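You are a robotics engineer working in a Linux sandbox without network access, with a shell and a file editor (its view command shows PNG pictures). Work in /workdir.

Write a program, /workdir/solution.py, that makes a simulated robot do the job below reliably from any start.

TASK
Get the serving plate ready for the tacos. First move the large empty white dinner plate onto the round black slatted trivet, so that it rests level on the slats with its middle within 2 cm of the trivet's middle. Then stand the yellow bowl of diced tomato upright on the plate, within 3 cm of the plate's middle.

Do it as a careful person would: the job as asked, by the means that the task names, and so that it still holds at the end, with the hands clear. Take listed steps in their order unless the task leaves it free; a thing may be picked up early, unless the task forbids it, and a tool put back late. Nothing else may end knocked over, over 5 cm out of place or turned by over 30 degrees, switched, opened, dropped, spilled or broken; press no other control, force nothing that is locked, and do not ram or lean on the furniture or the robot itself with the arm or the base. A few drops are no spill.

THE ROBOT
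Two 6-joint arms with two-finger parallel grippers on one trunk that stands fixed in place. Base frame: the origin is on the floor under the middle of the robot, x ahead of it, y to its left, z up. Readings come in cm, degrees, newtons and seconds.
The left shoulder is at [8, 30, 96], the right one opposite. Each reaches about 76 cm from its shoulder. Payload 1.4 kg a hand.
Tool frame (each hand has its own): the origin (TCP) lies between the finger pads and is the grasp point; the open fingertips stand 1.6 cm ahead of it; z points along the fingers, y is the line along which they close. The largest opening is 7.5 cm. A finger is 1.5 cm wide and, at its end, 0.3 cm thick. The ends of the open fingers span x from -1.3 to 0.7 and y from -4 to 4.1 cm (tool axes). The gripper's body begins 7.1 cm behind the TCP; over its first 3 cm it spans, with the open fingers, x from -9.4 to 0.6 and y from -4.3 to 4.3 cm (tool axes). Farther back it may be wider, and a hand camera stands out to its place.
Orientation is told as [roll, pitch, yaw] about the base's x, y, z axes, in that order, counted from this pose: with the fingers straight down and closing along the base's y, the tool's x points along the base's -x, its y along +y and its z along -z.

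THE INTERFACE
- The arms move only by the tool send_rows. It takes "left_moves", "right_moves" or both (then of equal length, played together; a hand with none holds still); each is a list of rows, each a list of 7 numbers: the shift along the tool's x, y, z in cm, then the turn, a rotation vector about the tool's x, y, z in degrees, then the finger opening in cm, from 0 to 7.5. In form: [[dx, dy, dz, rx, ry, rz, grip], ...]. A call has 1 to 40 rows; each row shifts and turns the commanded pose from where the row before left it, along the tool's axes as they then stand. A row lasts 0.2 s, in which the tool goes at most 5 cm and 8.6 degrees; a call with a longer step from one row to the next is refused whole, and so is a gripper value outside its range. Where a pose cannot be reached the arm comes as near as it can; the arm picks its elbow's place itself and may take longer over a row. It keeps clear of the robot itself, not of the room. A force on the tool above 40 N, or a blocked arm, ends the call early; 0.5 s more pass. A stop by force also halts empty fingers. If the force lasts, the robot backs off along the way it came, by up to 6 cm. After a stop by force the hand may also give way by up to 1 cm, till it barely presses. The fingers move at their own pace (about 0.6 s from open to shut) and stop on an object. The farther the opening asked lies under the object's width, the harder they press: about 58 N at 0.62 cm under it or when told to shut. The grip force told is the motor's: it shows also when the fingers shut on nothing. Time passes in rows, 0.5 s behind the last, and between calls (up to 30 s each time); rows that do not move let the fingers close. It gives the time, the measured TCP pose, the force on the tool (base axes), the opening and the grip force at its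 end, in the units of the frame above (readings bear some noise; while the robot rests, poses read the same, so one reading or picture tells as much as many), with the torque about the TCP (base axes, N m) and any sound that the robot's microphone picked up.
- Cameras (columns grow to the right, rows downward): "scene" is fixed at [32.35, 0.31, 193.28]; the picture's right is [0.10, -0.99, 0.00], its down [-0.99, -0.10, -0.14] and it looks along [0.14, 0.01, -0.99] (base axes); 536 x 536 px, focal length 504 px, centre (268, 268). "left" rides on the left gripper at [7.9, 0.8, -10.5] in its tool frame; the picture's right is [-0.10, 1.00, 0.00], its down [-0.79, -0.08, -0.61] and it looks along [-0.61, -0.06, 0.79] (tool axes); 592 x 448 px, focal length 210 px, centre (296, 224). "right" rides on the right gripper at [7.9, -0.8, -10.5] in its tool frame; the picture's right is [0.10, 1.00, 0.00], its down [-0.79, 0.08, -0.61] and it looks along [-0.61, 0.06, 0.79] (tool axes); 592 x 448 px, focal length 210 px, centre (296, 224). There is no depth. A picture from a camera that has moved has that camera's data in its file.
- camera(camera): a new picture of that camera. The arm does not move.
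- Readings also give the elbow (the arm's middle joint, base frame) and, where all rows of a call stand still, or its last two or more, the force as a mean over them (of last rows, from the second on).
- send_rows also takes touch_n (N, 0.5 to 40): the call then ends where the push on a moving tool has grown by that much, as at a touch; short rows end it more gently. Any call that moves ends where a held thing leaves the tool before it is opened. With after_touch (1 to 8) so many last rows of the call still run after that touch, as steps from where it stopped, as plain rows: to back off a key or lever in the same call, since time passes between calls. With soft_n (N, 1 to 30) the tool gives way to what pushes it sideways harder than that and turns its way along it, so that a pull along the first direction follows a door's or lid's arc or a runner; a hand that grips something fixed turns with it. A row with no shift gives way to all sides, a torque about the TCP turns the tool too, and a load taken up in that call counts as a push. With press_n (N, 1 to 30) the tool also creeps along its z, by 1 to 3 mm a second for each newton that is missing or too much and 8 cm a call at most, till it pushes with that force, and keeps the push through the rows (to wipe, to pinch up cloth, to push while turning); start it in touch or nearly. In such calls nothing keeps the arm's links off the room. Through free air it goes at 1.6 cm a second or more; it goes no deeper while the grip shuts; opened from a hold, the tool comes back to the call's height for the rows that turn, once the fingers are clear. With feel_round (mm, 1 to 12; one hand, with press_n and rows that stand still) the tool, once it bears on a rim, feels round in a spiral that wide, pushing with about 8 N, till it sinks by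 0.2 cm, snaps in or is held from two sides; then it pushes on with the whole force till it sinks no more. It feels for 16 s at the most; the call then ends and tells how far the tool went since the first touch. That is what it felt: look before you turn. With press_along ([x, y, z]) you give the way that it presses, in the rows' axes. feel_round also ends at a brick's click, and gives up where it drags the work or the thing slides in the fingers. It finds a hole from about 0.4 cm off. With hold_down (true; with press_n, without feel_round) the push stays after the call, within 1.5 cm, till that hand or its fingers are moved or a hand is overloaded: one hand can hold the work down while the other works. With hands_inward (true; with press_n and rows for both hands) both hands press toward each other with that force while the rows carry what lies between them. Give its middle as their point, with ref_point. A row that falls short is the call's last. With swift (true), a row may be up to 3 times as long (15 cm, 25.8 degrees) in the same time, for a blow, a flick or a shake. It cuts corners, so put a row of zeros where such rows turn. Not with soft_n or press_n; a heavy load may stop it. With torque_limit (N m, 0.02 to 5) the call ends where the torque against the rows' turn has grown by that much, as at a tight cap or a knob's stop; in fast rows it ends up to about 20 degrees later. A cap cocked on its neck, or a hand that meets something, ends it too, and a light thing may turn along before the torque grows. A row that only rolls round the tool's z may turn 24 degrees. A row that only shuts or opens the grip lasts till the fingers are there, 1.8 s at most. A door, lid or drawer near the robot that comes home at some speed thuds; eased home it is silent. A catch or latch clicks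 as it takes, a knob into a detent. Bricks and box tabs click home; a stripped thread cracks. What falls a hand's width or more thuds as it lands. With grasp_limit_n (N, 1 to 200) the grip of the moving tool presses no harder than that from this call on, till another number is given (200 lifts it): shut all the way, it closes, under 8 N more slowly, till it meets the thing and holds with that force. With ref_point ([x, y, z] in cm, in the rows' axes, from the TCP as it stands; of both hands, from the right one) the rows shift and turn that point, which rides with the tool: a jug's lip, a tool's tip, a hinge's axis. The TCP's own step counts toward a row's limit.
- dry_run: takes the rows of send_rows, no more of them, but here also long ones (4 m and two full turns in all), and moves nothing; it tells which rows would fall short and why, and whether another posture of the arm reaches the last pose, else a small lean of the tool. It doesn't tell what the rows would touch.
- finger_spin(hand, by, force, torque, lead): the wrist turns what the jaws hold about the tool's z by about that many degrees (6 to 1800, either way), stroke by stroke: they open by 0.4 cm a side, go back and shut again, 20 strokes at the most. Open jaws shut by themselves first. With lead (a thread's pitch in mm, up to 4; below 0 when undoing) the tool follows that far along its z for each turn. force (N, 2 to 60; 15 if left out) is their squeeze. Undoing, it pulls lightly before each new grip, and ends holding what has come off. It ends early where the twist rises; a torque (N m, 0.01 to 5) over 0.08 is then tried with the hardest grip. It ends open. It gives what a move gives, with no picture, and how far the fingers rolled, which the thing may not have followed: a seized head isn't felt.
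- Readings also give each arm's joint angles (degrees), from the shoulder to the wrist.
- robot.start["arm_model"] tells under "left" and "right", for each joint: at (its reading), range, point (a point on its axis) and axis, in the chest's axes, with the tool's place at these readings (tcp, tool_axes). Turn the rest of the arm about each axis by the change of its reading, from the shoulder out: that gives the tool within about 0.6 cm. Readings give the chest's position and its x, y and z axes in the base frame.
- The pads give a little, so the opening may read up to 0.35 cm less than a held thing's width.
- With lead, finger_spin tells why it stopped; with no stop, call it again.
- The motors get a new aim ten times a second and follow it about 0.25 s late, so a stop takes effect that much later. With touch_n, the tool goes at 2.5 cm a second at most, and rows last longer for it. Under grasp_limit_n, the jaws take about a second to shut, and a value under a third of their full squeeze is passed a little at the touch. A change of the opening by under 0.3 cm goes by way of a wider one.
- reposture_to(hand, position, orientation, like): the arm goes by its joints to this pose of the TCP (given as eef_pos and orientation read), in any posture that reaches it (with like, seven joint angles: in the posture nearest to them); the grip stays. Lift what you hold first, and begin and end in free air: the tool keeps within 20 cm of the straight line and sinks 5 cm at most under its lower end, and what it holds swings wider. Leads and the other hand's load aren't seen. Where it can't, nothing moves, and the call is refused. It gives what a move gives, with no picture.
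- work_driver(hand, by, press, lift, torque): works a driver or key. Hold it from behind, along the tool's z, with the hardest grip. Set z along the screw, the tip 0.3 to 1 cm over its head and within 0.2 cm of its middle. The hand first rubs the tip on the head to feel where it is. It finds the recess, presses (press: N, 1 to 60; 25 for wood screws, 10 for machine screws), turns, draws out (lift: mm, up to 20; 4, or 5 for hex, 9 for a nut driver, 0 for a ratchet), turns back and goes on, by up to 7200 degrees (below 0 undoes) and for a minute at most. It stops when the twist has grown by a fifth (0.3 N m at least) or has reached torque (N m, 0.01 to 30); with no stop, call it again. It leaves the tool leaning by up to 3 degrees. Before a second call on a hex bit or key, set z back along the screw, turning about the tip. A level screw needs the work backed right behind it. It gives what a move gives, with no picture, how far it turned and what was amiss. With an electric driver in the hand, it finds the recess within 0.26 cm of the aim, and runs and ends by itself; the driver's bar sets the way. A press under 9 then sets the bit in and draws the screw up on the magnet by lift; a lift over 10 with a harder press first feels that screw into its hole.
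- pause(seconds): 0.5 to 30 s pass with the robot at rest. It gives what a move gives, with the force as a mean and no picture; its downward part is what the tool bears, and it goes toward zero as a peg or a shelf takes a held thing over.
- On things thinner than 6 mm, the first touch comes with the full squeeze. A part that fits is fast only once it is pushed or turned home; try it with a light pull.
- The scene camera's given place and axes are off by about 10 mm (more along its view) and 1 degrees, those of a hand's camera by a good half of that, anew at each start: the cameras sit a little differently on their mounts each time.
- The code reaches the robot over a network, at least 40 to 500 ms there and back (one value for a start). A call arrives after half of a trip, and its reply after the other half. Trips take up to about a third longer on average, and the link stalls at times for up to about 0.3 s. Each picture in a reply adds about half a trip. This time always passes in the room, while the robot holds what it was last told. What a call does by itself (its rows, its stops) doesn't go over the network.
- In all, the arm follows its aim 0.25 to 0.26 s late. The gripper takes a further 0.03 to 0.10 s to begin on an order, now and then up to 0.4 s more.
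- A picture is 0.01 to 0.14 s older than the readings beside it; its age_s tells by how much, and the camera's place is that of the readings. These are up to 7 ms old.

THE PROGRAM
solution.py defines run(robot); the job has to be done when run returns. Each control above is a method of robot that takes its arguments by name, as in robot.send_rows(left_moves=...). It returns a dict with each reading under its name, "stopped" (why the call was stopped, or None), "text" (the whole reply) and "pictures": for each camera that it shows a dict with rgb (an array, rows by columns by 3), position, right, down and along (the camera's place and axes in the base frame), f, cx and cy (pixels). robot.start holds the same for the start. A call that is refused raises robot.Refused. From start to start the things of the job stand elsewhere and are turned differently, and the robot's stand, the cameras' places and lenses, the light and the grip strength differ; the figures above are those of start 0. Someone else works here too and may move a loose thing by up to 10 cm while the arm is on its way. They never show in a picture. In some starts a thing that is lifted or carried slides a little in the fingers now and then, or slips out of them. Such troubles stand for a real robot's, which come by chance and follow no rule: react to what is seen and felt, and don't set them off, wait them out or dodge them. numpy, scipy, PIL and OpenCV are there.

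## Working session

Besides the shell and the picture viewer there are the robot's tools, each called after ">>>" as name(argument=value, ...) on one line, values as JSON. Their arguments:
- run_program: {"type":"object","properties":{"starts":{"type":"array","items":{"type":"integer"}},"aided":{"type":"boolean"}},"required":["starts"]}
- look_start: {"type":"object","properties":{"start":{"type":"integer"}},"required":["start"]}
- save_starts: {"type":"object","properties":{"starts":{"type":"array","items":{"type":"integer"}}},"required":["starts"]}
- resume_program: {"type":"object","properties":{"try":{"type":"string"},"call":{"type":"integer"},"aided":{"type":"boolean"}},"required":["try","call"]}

Start 0 reads:
clock: 0.0
left_eef_pos: [30.27, 30.0, 88.61]
left_orientation: [0.4, 0.6, -0.5]
left_ft_force: [0.5, -0.5, -0.1]
left_wrist_torque: [0.03, -0.01, 0.01]
left_grip_width: 7.5
left_finger_force: 0.1
left_joint angles: [0.3, 7.8, 0.0, 118.2, 54.6, 90.4, -0.2]
left_elbow: [11.6, 30.0, 122.19]
right_eef_pos: [30.62, -30.03, 88.44]
right_orientation: [0.3, -0.1, 0.0]
right_ft_force: [0.2, -0.3, 0.2]
right_wrist_torque: [0.02, -0.02, 0.0]
right_grip_width: 7.5
right_finger_force: 0.1
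right_joint angles: [-0.3, 8.0, 0.0, 118.3, 53.6, 89.7, -0.3]
right_elbow: [11.69, -30.0, 122.11]
chest position: [0.01, 0.01, 96.01]
chest axes: [[1.0, 0.0, 0.0], [0.0, 1.0, 0.0], [0.0, 0.0, 1.0]]
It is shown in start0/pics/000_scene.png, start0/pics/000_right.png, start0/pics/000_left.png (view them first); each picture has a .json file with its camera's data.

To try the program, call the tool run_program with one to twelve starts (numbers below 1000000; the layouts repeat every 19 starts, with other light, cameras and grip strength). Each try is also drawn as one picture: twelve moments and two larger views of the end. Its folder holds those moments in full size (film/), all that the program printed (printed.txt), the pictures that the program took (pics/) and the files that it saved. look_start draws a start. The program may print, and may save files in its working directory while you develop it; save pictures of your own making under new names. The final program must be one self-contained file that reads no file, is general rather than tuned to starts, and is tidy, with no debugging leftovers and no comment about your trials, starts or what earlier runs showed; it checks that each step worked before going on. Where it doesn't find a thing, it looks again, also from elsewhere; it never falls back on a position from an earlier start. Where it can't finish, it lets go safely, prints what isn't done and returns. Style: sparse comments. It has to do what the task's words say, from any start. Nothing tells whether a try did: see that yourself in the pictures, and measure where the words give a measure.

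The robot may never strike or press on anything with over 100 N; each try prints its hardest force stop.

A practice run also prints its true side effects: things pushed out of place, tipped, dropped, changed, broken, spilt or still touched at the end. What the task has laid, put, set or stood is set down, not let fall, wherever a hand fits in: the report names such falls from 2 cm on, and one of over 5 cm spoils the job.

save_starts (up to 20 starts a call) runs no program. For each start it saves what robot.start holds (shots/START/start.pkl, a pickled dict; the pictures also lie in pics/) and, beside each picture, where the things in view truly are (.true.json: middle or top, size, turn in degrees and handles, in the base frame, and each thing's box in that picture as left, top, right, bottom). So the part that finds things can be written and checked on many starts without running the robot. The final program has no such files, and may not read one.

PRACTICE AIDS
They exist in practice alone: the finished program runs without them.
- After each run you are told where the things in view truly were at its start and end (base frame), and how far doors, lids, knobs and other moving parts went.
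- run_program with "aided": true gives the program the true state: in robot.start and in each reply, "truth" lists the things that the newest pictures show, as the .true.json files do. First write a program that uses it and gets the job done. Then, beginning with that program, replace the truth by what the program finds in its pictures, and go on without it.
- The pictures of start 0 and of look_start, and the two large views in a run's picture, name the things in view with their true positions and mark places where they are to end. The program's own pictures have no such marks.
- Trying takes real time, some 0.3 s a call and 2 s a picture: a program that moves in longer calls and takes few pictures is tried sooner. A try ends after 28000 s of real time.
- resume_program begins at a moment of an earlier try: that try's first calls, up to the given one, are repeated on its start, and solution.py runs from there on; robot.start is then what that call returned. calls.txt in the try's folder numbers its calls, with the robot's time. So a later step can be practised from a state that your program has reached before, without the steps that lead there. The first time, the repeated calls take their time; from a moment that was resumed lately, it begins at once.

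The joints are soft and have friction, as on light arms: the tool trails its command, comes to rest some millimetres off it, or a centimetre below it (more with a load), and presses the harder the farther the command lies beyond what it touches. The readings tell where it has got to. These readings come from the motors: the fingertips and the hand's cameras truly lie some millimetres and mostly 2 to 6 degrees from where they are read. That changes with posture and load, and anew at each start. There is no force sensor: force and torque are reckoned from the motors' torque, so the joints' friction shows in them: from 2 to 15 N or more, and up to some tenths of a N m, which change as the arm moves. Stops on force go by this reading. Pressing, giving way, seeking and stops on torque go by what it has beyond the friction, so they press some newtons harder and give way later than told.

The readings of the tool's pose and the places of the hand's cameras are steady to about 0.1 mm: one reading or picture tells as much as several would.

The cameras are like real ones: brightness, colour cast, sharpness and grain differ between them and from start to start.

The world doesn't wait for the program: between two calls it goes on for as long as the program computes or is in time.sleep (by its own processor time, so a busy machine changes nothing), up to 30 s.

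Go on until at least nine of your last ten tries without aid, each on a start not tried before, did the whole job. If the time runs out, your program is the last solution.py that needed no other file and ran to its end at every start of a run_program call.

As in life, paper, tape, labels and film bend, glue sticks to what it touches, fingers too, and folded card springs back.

```bash
cd /workdir; ls -laR . | head -50; cat start0/pics/*.json; nproc; free -g; python3 -V; pip list 2>/dev/null
```

```text
.:
total 16
drwxr-xr-x  4 agent agent 4096 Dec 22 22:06 .
drwxr-xr-x 22 root  root  4096 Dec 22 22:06 ..
drwxr-xr-x  2 agent agent 4096 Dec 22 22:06 pics
drwxr-xr-x  3 agent agent 4096 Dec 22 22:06 start0

./pics:
total 8
drwxr-xr-x 2 agent agent 4096 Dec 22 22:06 .
drwxr-xr-x 4 agent agent 4096 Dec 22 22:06 ..

./start0:
total 12
drwxr-xr-x 3 agent agent 4096 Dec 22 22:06 .
drwxr-xr-x 4 agent agent 4096 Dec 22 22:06 ..
drwxr-xr-x 2 agent agent 4096 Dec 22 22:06 pics

./start0/pics:
total 1328
drwxr-xr-x 2 agent agent   4096 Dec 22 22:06 .
drwxr-xr-x 3 agent agent   4096 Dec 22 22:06 ..
-rw-r--r-- 1 agent agent    195 Jan  1  1970 000_left.json
-rw-r--r-- 1 agent agent 418740 Jan  1  1970 000_left.png
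-rw-r--r-- 1 agent agent    194 Jan  1  1970 000_right.json
-rw-r--r-- 1 agent agent 375650 Jan  1  1970 000_right.png
-rw-r--r-- 1 agent agent    194 Jan  1  1970 000_scene.json
-rw-r--r-- 1 agent agent 539292 Jan  1  1970 000_scene.png
{"position": [22.37, 30.84, 99.33], "right": [0.1048, 0.9945, 0.0063], "down": [0.7929, -0.0874, 0.603], "along": [0.6003, -0.0582, -0.7976], "f": 209.6, "cx": 296.0, "cy": 224.0, "age_s": 0.046}{"position": [22.68, -30.92, 98.87], "right": [-0.0987, 0.9951, 0.0062], "down": [0.7862, 0.0742, 0.6134], "along": [0.61, 0.0653, -0.7897], "f": 209.6, "cx": 296.0, "cy": 224.0, "age_s": 0.027}{"position": [32.35, 0.31, 193.28], "right": [0.1023, -0.9948, 0.0], "down": [-0.9851, -0.1013, -0.1387], "along": [0.138, 0.0142, -0.9903], "f": 504.4, "cx": 268.0, "cy": 268.0, "age_s": 0.038}2
               total        used        free      shared  buff/cache   available
Mem:               3           0           3           0           0           3
Swap:              0           0           0
Python 3.13.15
```

View /workdir/start0/pics/000_scene.png

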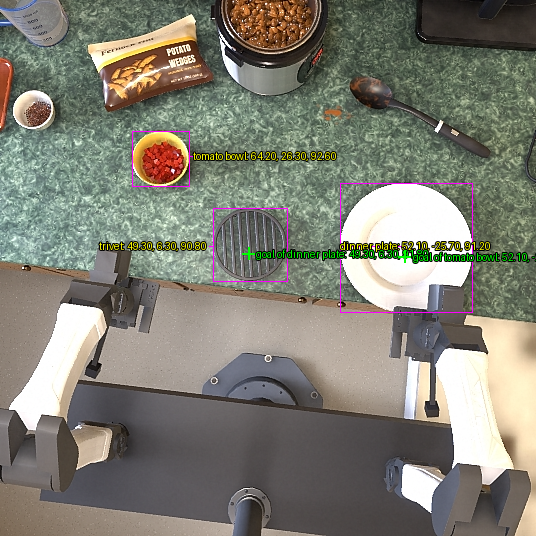

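View /workdir/start0/pics/000_right.png

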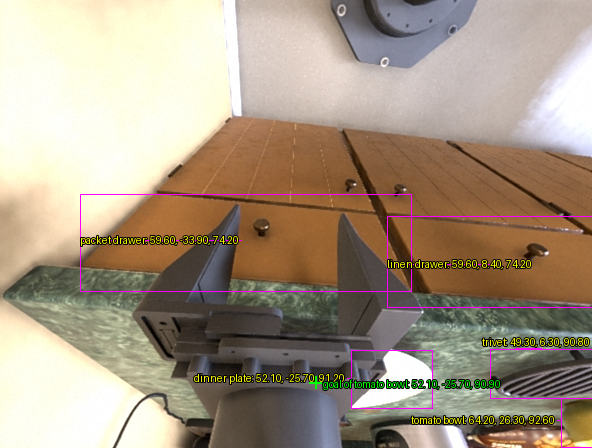

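View /workdir/start0/pics/000_left.png

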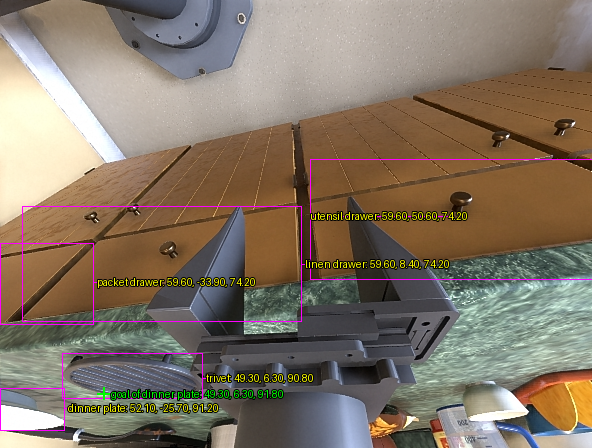

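>>> save_starts(starts=[0,1,2,3,4,5,6,7,8,9,10,11,12,13,14,15,16,17,18])

```text
shots/0: start.pkl, pics/000_scene.true.json, pics/000_right.true.json, pics/000_left.true.json
shots/1: start.pkl, pics/000_scene.true.json, pics/000_right.true.json, pics/000_left.true.json
shots/2: start.pkl, pics/000_scene.true.json, pics/000_right.true.json, pics/000_left.true.json
shots/3: start.pkl, pics/000_scene.true.json, pics/000_right.true.json, pics/000_left.true.json
shots/4: start.pkl, pics/000_scene.true.json, pics/000_right.true.json, pics/000_left.true.json
shots/5: start.pkl, pics/000_scene.true.json, pics/000_right.true.json, pics/000_left.true.json
shots/6: start.pkl, pics/000_scene.true.json, pics/000_right.true.json, pics/000_left.true.json
shots/7: start.pkl, pics/000_scene.true.json, pics/000_right.true.json, pics/000_left.true.json
shots/8: start.pkl, pics/000_scene.true.json, pics/000_right.true.json, pics/000_left.true.json
shots/9: start.pkl, pics/000_scene.true.json, pics/000_right.true.json, pics/000_left.true.json
shots/10: start.pkl, pics/000_scene.true.json, pics/000_right.true.json, pics/000_left.true.json
shots/11: start.pkl, pics/000_scene.true.json, pics/000_right.true.json, pics/000_left.true.json
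shots/12: start.pkl, pics/000_scene.true.json, pics/000_right.true.json, pics/000_left.true.json
shots/13: start.pkl, pics/000_scene.true.json, pics/000_right.true.json, pics/000_left.true.json
shots/14: start.pkl, pics/000_scene.true.json, pics/000_right.true.json, pics/000_left.true.json
shots/15: start.pkl, pics/000_scene.true.json, pics/000_right.true.json, pics/000_left.true.json
shots/16: start.pkl, pics/000_scene.true.json, pics/000_right.true.json, pics/000_left.true.json
shots/17: start.pkl, pics/000_scene.true.json, pics/000_right.true.json, pics/000_left.true.json
shots/18: start.pkl, pics/000_scene.true.json, pics/000_right.true.json, pics/000_left.true.json
```

```bash
cd /workdir; ls -R shots/0; cat shots/0/pics/*scene*.true.json; python3 -c "
import pickle
d=pickle.load(open('shots/0/start.pkl','rb'))
for k,v in d.items():
    if k!='pictures': print(k,repr(v))
import cv2,scipy,numpy;print(cv2.__version__,scipy.__version__,numpy.__version__)
"
```

```text
shots/0:
pics
start.pkl

shots/0/pics:
000_left.json
000_left.png
000_left.true.json
000_right.json
000_right.png
000_right.true.json
000_scene.json
000_scene.png
000_scene.true.json
{"time_s": 0.0, "things": [{"name": "dinner plate", "centre": [52.1, -25.7, 91.2], "size": [27.0, 26.6, 2.5], "yaw": 10.0, "tilt": 0, "foot_top_z": [90.0, 92.5], "box": [340, 183, 472, 312]}, {"name": "trivet", "centre": [49.3, 6.3, 90.8], "size": [15.3, 15.3, 1.5], "yaw": -169.0, "tilt": 0, "foot_top_z": [90.0, 91.5], "box": [213, 208, 287, 281]}, {"name": "tomato bowl", "centre": [64.2, 26.3, 92.6], "size": [11.6, 11.3, 5.1], "yaw": 43.0, "tilt": 0, "foot_top_z": [90.0, 95.1], "box": [132, 131, 189, 186]}, {"name": "packet drawer", "centre": [59.6, -33.9, 74.2], "handles": [[40.8, -33.9, 76.5]], "moves": "slides", "axis":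 [-1.0, 0.0, 0.0], "now": 0.0, "shut_open": [0.0, 34.0]}, {"name": "utensil drawer", "centre": [59.6, 50.6, 74.2], "handles": [[40.8, 50.6, 76.5]], "moves": "slides", "axis": [-1.0, 0.0, 0.0], "now": 0.0, "shut_open": [0.0, 34.0]}, {"name": "linen drawer", "centre": [59.6, 8.4, 74.2], "handles": [[40.8, 8.4, 76.5]], "moves": "slides", "axis": [-1.0, 0.0, 0.0], "now": 0.0, "shut_open": [0.0, 34.0]}]}stopped None
text 'clock: 0.0\nleft_eef_pos: [30.27, 30.0, 88.61]\nleft_orientation: [0.4, 0.6, -0.5]\nleft_ft_force: [0.5, -0.5, -0.1]\nleft_wrist_torque: [0.03, -0.01, 0.01]\nleft_grip_width: 7.5\nleft_finger_force: 0.1\nleft_joint angles: [0.3, 7.8, 0.0, 118.2, 54.6, 90.4, -0.2]\nleft_elbow: [11.6, 30.0, 122.19]\nright_eef_pos: [30.62, -30.03, 88.44]\nright_orientation: [0.3, -0.1, 0.0]\nright_ft_force: [0.2, -0.3, 0.2]\nright_wrist_torque: [0.02, -0.02, 0.0]\nright_grip_width: 7.5\nright_finger_force: 0.1\nright_joint angles: [-0.3, 8.0, 0.0, 118.3, 53.6, 89.7, -0.3]\nright_elbow: [11.69, -30.0, 122.11]\nchest position: [0.01, 0.01, 96.01]\nchest axes: [[1.0, 0.0, 0.0], [0.0, 1.0, 0.0], [0.0, 0.0, 1.0]]'
clock 0.0
left_eef_pos [30.27, 30.0, 88.61]
left_orientation [0.4, 0.6, -0.5]
left_ft_force [0.5, -0.5, -0.1]
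left_wrist_torque [0.03, -0.01, 0.01]
left_grip_width 7.5
left_finger_force 0.1
left_joint angles [0.3, 7.8, 0.0, 118.2, 54.6, 90.4, -0.2]
left_elbow [11.6, 30.0, 122.19]
right_eef_pos [30.62, -30.03, 88.44]
right_orientation [0.3, -0.1, 0.0]
right_ft_force [0.2, -0.3, 0.2]
right_wrist_torque [0.02, -0.02, 0.0]
right_grip_width 7.5
right_finger_force 0.1
right_joint angles [-0.3, 8.0, 0.0, 118.3, 53.6, 89.7, -0.3]
right_elbow [11.69, -30.0, 122.11]
chest position [0.01, 0.01, 96.01]
chest axes [[1.0, 0.0, 0.0], [0.0, 1.0, 0.0], [0.0, 0.0, 1.0]]
arm_model {'left': {'at': [0.3, 7.79, 0.0, 118.23, 54.58, 90.38, -0.17], 'range': [[-148.0, 173.0], [-88.0, 118.0], [0.0, 0.0], [2.0, 175.0], [-88.0, 88.0], [2.0, 178.0], [-118.0, 118.0]], 'point': [[6.0, 30.0, -4.09], [8.0, 29.99, 0.0], [8.0, 29.99, 0.0], [11.58, 29.97, 26.16], [34.92, 29.84, 16.6], [38.79, 29.83, 9.16], [34.81, 29.87, 5.67]], 'axis': [[0.0, 0.0, -1.0], [0.0053, 1.0, 0.0], [0.0, 0.0, 0.0], [0.0053, 1.0, 0.0], [0.0053, 1.0, 0.0], [0.9999, -0.0053, -0.0105], [0.0105, -0.0067, 0.9999]], 'slides': [False, False, False, False, False, False, False], 'tcp': [30.27, 30.0, -7.38], 'tool_axes': [[-0.9999, 0.0082, 0.0106], [0.0083, 0.9999, 0.0067], [-0.0105, 0.0067, -0.9999]]}, 'right': {'at': [-0.27, 8.0, 0.0, 118.3, 53.61, 89.69, -0.28], 'range': [[-148.0, 173.0], [-88.0, 118.0], [0.0, 0.0], [2.0, 175.0], [-88.0, 88.0], [2.0, 178.0], [-118.0, 118.0]], 'point': [[6.0, -30.0, -4.09], [8.0, -30.01, 0.0], [8.0, -30.01, 0.0], [11.68, -30.02, 26.14], [34.97, -30.13, 16.47], [38.93, -30.15, 9.08], [34.99, -30.12, 5.54]], 'axis': [[0.0, 0.0, 1.0], [0.0047, 1.0, 0.0], [0.0, 0.0, 0.0], [0.0047, 1.0, 0.0], [0.0047, 1.0, 0.0], [-1.0, 0.0047, -0.0014], [0.0014, 0.0054, -1.0]], 'slides': [False, False, False, False, False, False, False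], 'tcp': [30.6, -30.05, -7.57], 'tool_axes': [[-1.0, -0.0002, -0.0014], [-0.0002, 1.0, 0.0054], [0.0014, 0.0054, -1.0]]}}
4.12.0 1.16.1 2.3.5
```

```bash
cd /workdir; cat > mont.py <<'E'
import sys,cv2,numpy as np
def mont(files,out,cols,scale=1.0,labels=None):
    ims=[cv2.imread(f) if isinstance(f,str) else f for f in files]
    h=max(i.shape[0] for i in ims);w=max(i.shape[1] for i in ims)
    rows=(len(ims)+cols-1)//cols
    M=np.zeros((rows*h,cols*w,3),np.uint8)
    for k,i in enumerate(ims):
        r,c=divmod(k,cols)
        i=i.copy()
        if labels: cv2.putText(i,str(labels[k]),(5,i.shape[0]-8),0,0.8,(0,255,255),2)
        M[r*h:r*h+i.shape[0],c*w:c*w+i.shape[1]]=i
    if scale!=1: M=cv2.resize(M,None,fx=scale,fy=scale,interpolation=cv2.INTER_AREA if scale<1 else cv2.INTER_CUBIC)
    cv2.imwrite(out,M)
if __name__=='__main__':
    mont(sys.argv[4:],sys.argv[1],int(sys.argv[2]),float(sys.argv[3]),[f.split('/')[-1][:-4] for f in sys.argv[4:]])
E
python3 -c "
import json,pickle
from mont import mont
for s in range(19):
    t=json.load(open(f'shots/{s}/pics/000_scene.true.json'))['things']
    d=pickle.load(open(f'shots/{s}/start.pkl','rb'))
    p=d['pictures']['scene']
    print(s,p['position'],p['along'],p['f'],p['rgb'].shape,d['chest position'],d['left_eef_pos'],d['right_eef_pos'])
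    for x in t:
        if 'size' in x: print('    ',x['name'],x['centre'],x['size'],x['yaw'],x['foot_top_z'])
        elif 'linen' in x['name']: print('    ',x['name'],x['handles'],x['axis'])
for k in range(0,19,6):
    r=list(range(k,min(k+6,19)))
    mont([f'shots/{s}/pics/000_scene.png' for s in r],f'm{k}.png',3,1,r)
"
```

```text
0 [ 32.35   0.31 193.28] [ 0.138   0.0142 -0.9903] 504.4 (536, 536, 3) [0.01, 0.01, 96.01] [30.27, 30.0, 88.61] [30.62, -30.03, 88.44]
     dinner plate [52.1, -25.7, 91.2] [27.0, 26.6, 2.5] 10.0 [90.0, 92.5]
     trivet [49.3, 6.3, 90.8] [15.3, 15.3, 1.5] -169.0 [90.0, 91.5]
     tomato bowl [64.2, 26.3, 92.6] [11.6, 11.3, 5.1] 43.0 [90.0, 95.1]
     linen drawer [[40.8, 8.4, 76.5]] [-1.0, 0.0, 0.0]
1 [ 23.89   4.14 195.76] [ 0.228  -0.0303 -0.9732] 556.0 (536, 536, 3) [0.0, 0.01, 95.99] [30.89, 29.91, 88.56] [30.86, -29.98, 88.47]
     dinner plate [52.3, -28.8, 91.2] [27.0, 26.6, 2.5] 14.0 [90.0, 92.5]
     trivet [49.9, 7.9, 90.8] [15.3, 15.3, 1.5] 71.0 [90.0, 91.5]
     tomato bowl [51.3, 30.1, 92.6] [11.6, 11.3, 5.1] 29.0 [90.0, 95.1]
     linen drawer [[40.8, 13.4, 76.5]] [-1.0, 0.0, 0.0]
2 [ 76.64 -25.31 192.9 ] [-0.3074  0.1684 -0.9365] 490.4 (536, 536, 3) [0.02, -0.01, 96.01] [30.6, 30.22, 88.5] [30.59, -30.01, 88.42]
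     dinner plate [52.3, -35.3, 91.2] [27.0, 26.6, 2.5] 73.0 [90.0, 92.5]
     trivet [47.5, -2.0, 90.8] [15.3, 15.3, 1.5] 124.0 [90.0, 91.5]
     tomato bowl [46.1, 18.7, 92.6] [11.6, 11.3, 5.1] 140.0 [90.0, 95.1]
     linen drawer [[40.8, 3.4, 76.5]] [-1.0, 0.0, 0.0]
3 [ 22.19  15.74 193.51] [ 0.2518 -0.1101 -0.9615] 553.7 (536, 536, 3) [-0.01, 0.0, 95.98] [30.62, 30.0, 88.45] [30.61, -29.99, 88.46]
     dinner plate [51.2, -31.9, 91.2] [27.0, 26.6, 2.5] 94.0 [90.0, 92.5]
     trivet [55.1, 3.7, 90.8] [15.3, 15.3, 1.5] 130.0 [90.0, 91.5]
     tomato bowl [52.8, 30.7, 92.6] [11.6, 11.3, 5.1] 137.0 [90.0, 95.1]
     linen drawer [[40.8, 8.4, 76.5]] [-1.0, 0.0, 0.0]
4 [ 50.07   7.78 198.14] [-0.0632 -0.1689 -0.9836] 495.2 (536, 536, 3) [-0.02, -0.01, 96.0] [30.54, 30.03, 103.27] [23.76, -46.08, 103.34]
     dinner plate [47.0, -34.1, 91.2] [27.0, 26.6, 2.5] -84.0 [90.0, 92.5]
     trivet [43.2, -1.5, 90.8] [15.3, 15.3, 1.5] 132.0 [90.0, 91.5]
     tomato bowl [50.8, 26.3, 92.6] [11.6, 11.3, 5.1] -102.0 [90.0, 95.1]
     black air fryer plug [64.0, -58.8, 106.2] [2.6, 4.9, 4.3] -180.0 [103.8, 108.7]
5 [ 63.03 -22.37 191.02] [-0.1716  0.1832 -0.968 ] 469.1 (536, 536, 3) [0.01, -0.01, 96.0] [39.71, 30.24, 88.58] [30.42, -29.91, 88.43]
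     dinner plate [55.2, -27.7, 91.2] [27.0, 26.6, 2.5] -2.0 [90.0, 92.5]
     trivet [55.2, 4.5, 90.8] [15.3, 15.3, 1.5] 104.0 [90.0, 91.5]
     tomato bowl [55.4, 26.2, 92.6] [11.6, 11.3, 5.1] -180.0 [90.0, 95.1]
     linen drawer [[45.8, 8.4, 76.5]] [-1.0, 0.0, 0.0]
     small bowl [77.0, 54.5, 92.0] [8.4, 8.2, 4.1] -90.0 [90.0, 94.1]
6 [ 29.93 -17.39 201.96] [ 0.1422  0.1127 -0.9834] 464.2 (536, 536, 3) [0.01, 0.0, 96.0] [30.58, 29.9, 88.53] [20.3, -51.82, 88.87]
     dinner plate [47.0, -41.4, 91.2] [27.0, 26.6, 2.5] -173.0 [90.0, 92.5]
     trivet [50.5, -11.3, 90.8] [15.3, 15.3, 1.5] 60.0 [90.0, 91.5]
     tomato bowl [55.0, 29.2, 92.6] [11.6, 11.3, 5.1] 37.0 [90.0, 95.1]
     small bowl [67.0, 44.5, 92.0] [8.4, 8.2, 4.1] -90.0 [90.0, 94.1]
     linen drawer [[35.8, -1.6, 76.5]] [-1.0, 0.0, 0.0]
7 [ 66.77  18.24 194.21] [-0.2692 -0.2606 -0.9272] 560.0 (536, 536, 3) [-0.01, -0.01, 95.99] [30.53, 30.23, 103.32] [23.8, -46.11, 103.39]
     dinner plate [47.1, -29.1, 91.2] [27.0, 26.6, 2.5] -166.0 [90.0, 92.5]
     trivet [52.8, -0.4, 90.8] [15.3, 15.3, 1.5] -100.0 [90.0, 91.5]
     tomato bowl [42.9, 31.8, 92.6] [11.6, 11.3, 5.1] 87.0 [90.0, 95.1]
     linen drawer [[35.8, 8.4, 76.5]] [-1.0, 0.0, 0.0]
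8 [ 46.67 -21.25 190.24] [ 0.0359  0.2754 -0.9607] 505.8 (536, 536, 3) [-0.01, 0.0, 96.0] [30.82, 30.2, 88.49] [30.63, -30.28, 88.46]
     dinner plate [55.0, -23.0, 91.2] [27.0, 26.6, 2.5] -90.0 [90.0, 92.5]
     trivet [54.3, 4.1, 90.8] [15.3, 15.3, 1.5] 130.0 [90.0, 91.5]
     tomato bowl [66.0, 30.2, 92.6] [11.6, 11.3, 5.1] 100.0 [90.0, 95.1]
     linen drawer [[40.8, 13.4, 76.5]] [-1.0, 0.0, 0.0]
9 [ 20.13 -14.37 188.3 ] [ 0.2643  0.1744 -0.9485] 561.7 (536, 536, 3) [-0.01, 0.01, 95.99] [30.57, 30.26, 88.44] [29.4, -37.89, 88.51]
     dinner plate [46.3, -17.1, 91.2] [27.0, 26.6, 2.5] -175.0 [90.0, 92.5]
     trivet [44.8, 8.5, 90.8] [15.3, 15.3, 1.5] -13.0 [90.0, 91.5]
     tomato bowl [55.6, 27.7, 92.6] [11.6, 11.3, 5.1] -78.0 [90.0, 95.1]
     linen drawer [[35.8, 13.4, 76.5]] [-1.0, 0.0, 0.0]
10 [ 11.34   0.26 224.17] [ 0.2647 -0.0062 -0.9643] 736.3 (536, 536, 3) [-0.01, -0.01, 95.99] [30.13, 30.15, 88.71] [29.45, -37.82, 88.49]
     dinner plate [48.0, -21.4, 91.2] [27.0, 26.6, 2.5] -9.0 [90.0, 92.5]
     trivet [51.2, 8.7, 90.8] [15.3, 15.3, 1.5] -24.0 [90.0, 91.5]
     tomato bowl [57.0, 28.8, 92.6] [11.6, 11.3, 5.1] -14.0 [90.0, 95.1]
     linen drawer [[35.8, 8.4, 76.5]] [-1.0, 0.0, 0.0]
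     small bowl [67.0, 54.5, 92.0] [8.4, 8.2, 4.1] -90.0 [90.0, 94.1]
11 [ 18.21  17.7  193.31] [ 0.3105 -0.1496 -0.9387] 472.3 (536, 536, 3) [-0.01, -0.02, 96.02] [30.85, 30.02, 88.58] [30.43, -30.2, 88.45]
     dinner plate [53.5, -31.7, 91.2] [27.0, 26.6, 2.5] 0.0 [90.0, 92.5]
     trivet [47.5, -5.3, 90.8] [15.3, 15.3, 1.5] 150.0 [90.0, 91.5]
     tomato bowl [63.1, 34.4, 92.6] [11.6, 11.3, 5.1] 172.0 [90.0, 95.1]
     linen drawer [[40.8, 3.4, 76.5]] [-1.0, 0.0, 0.0]
12 [ 17.31  -2.19 199.46] [ 0.2276 -0.0017 -0.9738] 483.9 (536, 536, 3) [0.01, -0.01, 96.0] [30.58, 30.23, 88.45] [22.35, -50.34, 88.56]
     dinner plate [49.1, -39.7, 91.2] [27.0, 26.6, 2.5] -89.0 [90.0, 92.5]
     trivet [42.9, 5.5, 90.8] [15.3, 15.3, 1.5] -91.0 [90.0, 91.5]
     tomato bowl [54.9, 30.1, 92.6] [11.6, 11.3, 5.1] 76.0 [90.0, 95.1]
     linen drawer [[35.8, 3.4, 76.5]] [-1.0, 0.0, 0.0]
     small bowl [67.0, 49.5, 92.0] [8.4, 8.2, 4.1] -90.0 [90.0, 94.1]
13 [ 67.5  -33.85 192.66] [-0.2115  0.2137 -0.9537] 490.7 (536, 536, 3) [-0.01, 0.01, 95.98] [30.68, 29.94, 88.51] [29.96, -24.56, 88.45]
     dinner plate [50.0, -38.6, 91.2] [27.0, 26.6, 2.5] 94.0 [90.0, 92.5]
     trivet [45.1, -3.1, 90.8] [15.3, 15.3, 1.5] -80.0 [90.0, 91.5]
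     tomato bowl [56.2, 15.2, 92.6] [11.6, 11.3, 5.1] 26.0 [90.0, 95.1]
     linen drawer [[35.8, 3.4, 76.5]] [-1.0, 0.0, 0.0]
     small bowl [67.0, 49.5, 92.0] [8.4, 8.2, 4.1] -90.0 [90.0, 94.1]
14 [ 23.48   3.78 197.51] [ 0.1859 -0.0031 -0.9826] 536.4 (536, 536, 3) [0.01, 0.02, 96.01] [30.77, 30.0, 88.53] [49.34, -29.74, 103.48]
     dinner plate [47.8, -28.7, 91.2] [27.0, 26.6, 2.5] 171.0 [90.0, 92.5]
     trivet [49.1, 3.7, 90.8] [15.3, 15.3, 1.5] 39.0 [90.0, 91.5]
     tomato bowl [52.7, 34.2, 92.6] [11.6, 11.3, 5.1] -144.0 [90.0, 95.1]
     black air fryer plug [64.0, -48.8, 106.2] [2.6, 4.9, 4.3] -180.0 [103.8, 108.7]
     cooking spoon [75.5, -21.5, 91.5] [33.3, 6.4, 3.1] 68.0 [89.9, 93.1]
     linen drawer [[35.8, 13.4, 76.5]] [-1.0, 0.0, 0.0]
15 [ 58.23  26.57 194.37] [-0.1298 -0.1945 -0.9723] 531.6 (536, 536, 3) [-0.0, -0.0, 96.01] [30.67, 29.85, 88.48] [30.71, -30.04, 88.43]
     dinner plate [53.6, -16.2, 91.2] [27.0, 26.6, 2.5] 5.0 [90.0, 92.5]
     trivet [59.9, 22.1, 90.8] [15.3, 15.3, 1.5] 37.0 [90.0, 91.5]
     tomato bowl [56.2, 40.9, 92.6] [11.6, 11.3, 5.1] 82.0 [90.0, 95.1]
     linen drawer [[40.8, 13.4, 76.5]] [-1.0, 0.0, 0.0]
16 [ 66.51 -19.54 186.74] [-0.281   0.2141 -0.9355] 489.7 (536, 536, 3) [-0.01, -0.02, 95.99] [29.41, 37.87, 88.53] [29.28, -37.62, 88.43]
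     dinner plate [49.1, -20.3, 91.2] [27.0, 26.6, 2.5] -90.0 [90.0, 92.5]
     trivet [41.0, 6.6, 90.8] [15.3, 15.3, 1.5] -89.0 [90.0, 91.5]
     tomato bowl [44.9, 29.5, 92.6] [11.6, 11.3, 5.1] -159.0 [90.0, 95.1]
     linen drawer [[35.8, 8.4, 76.5]] [-1.0, 0.0, 0.0]
     small bowl [67.0, 54.5, 92.0] [8.4, 8.2, 4.1] -90.0 [90.0, 94.1]
17 [ 56.25  15.68 193.82] [-0.1603 -0.1152 -0.9803] 521.6 (536, 536, 3) [0.01, -0.01, 96.0] [30.5, 30.14, 88.44] [30.57, -30.04, 88.44]
     dinner plate [51.4, -15.7, 91.2] [27.0, 26.6, 2.5] 174.0 [90.0, 92.5]
     trivet [54.5, 17.0, 90.8] [15.3, 15.3, 1.5] 80.0 [90.0, 91.5]
     tomato bowl [51.6, 37.9, 92.6] [11.6, 11.3, 5.1] 117.0 [90.0, 95.1]
     linen drawer [[40.8, 13.4, 76.5]] [-1.0, 0.0, 0.0]
18 [ 60.22  34.43 223.97] [-0.1233 -0.2856 -0.9504] 736.3 (536, 536, 3) [0.01, 0.01, 96.01] [30.5, 29.8, 88.45] [30.62, -29.98, 88.43]
     dinner plate [52.6, -31.1, 91.2] [27.0, 26.6, 2.5] 3.0 [90.0, 92.5]
     trivet [51.2, -1.6, 90.8] [15.3, 15.3, 1.5] -59.0 [90.0, 91.5]
     tomato bowl [53.3, 25.7, 92.6] [11.6, 11.3, 5.1] 64.0 [90.0, 95.1]
     linen drawer [[40.8, 8.4, 76.5]] [-1.0, 0.0, 0.0]
```

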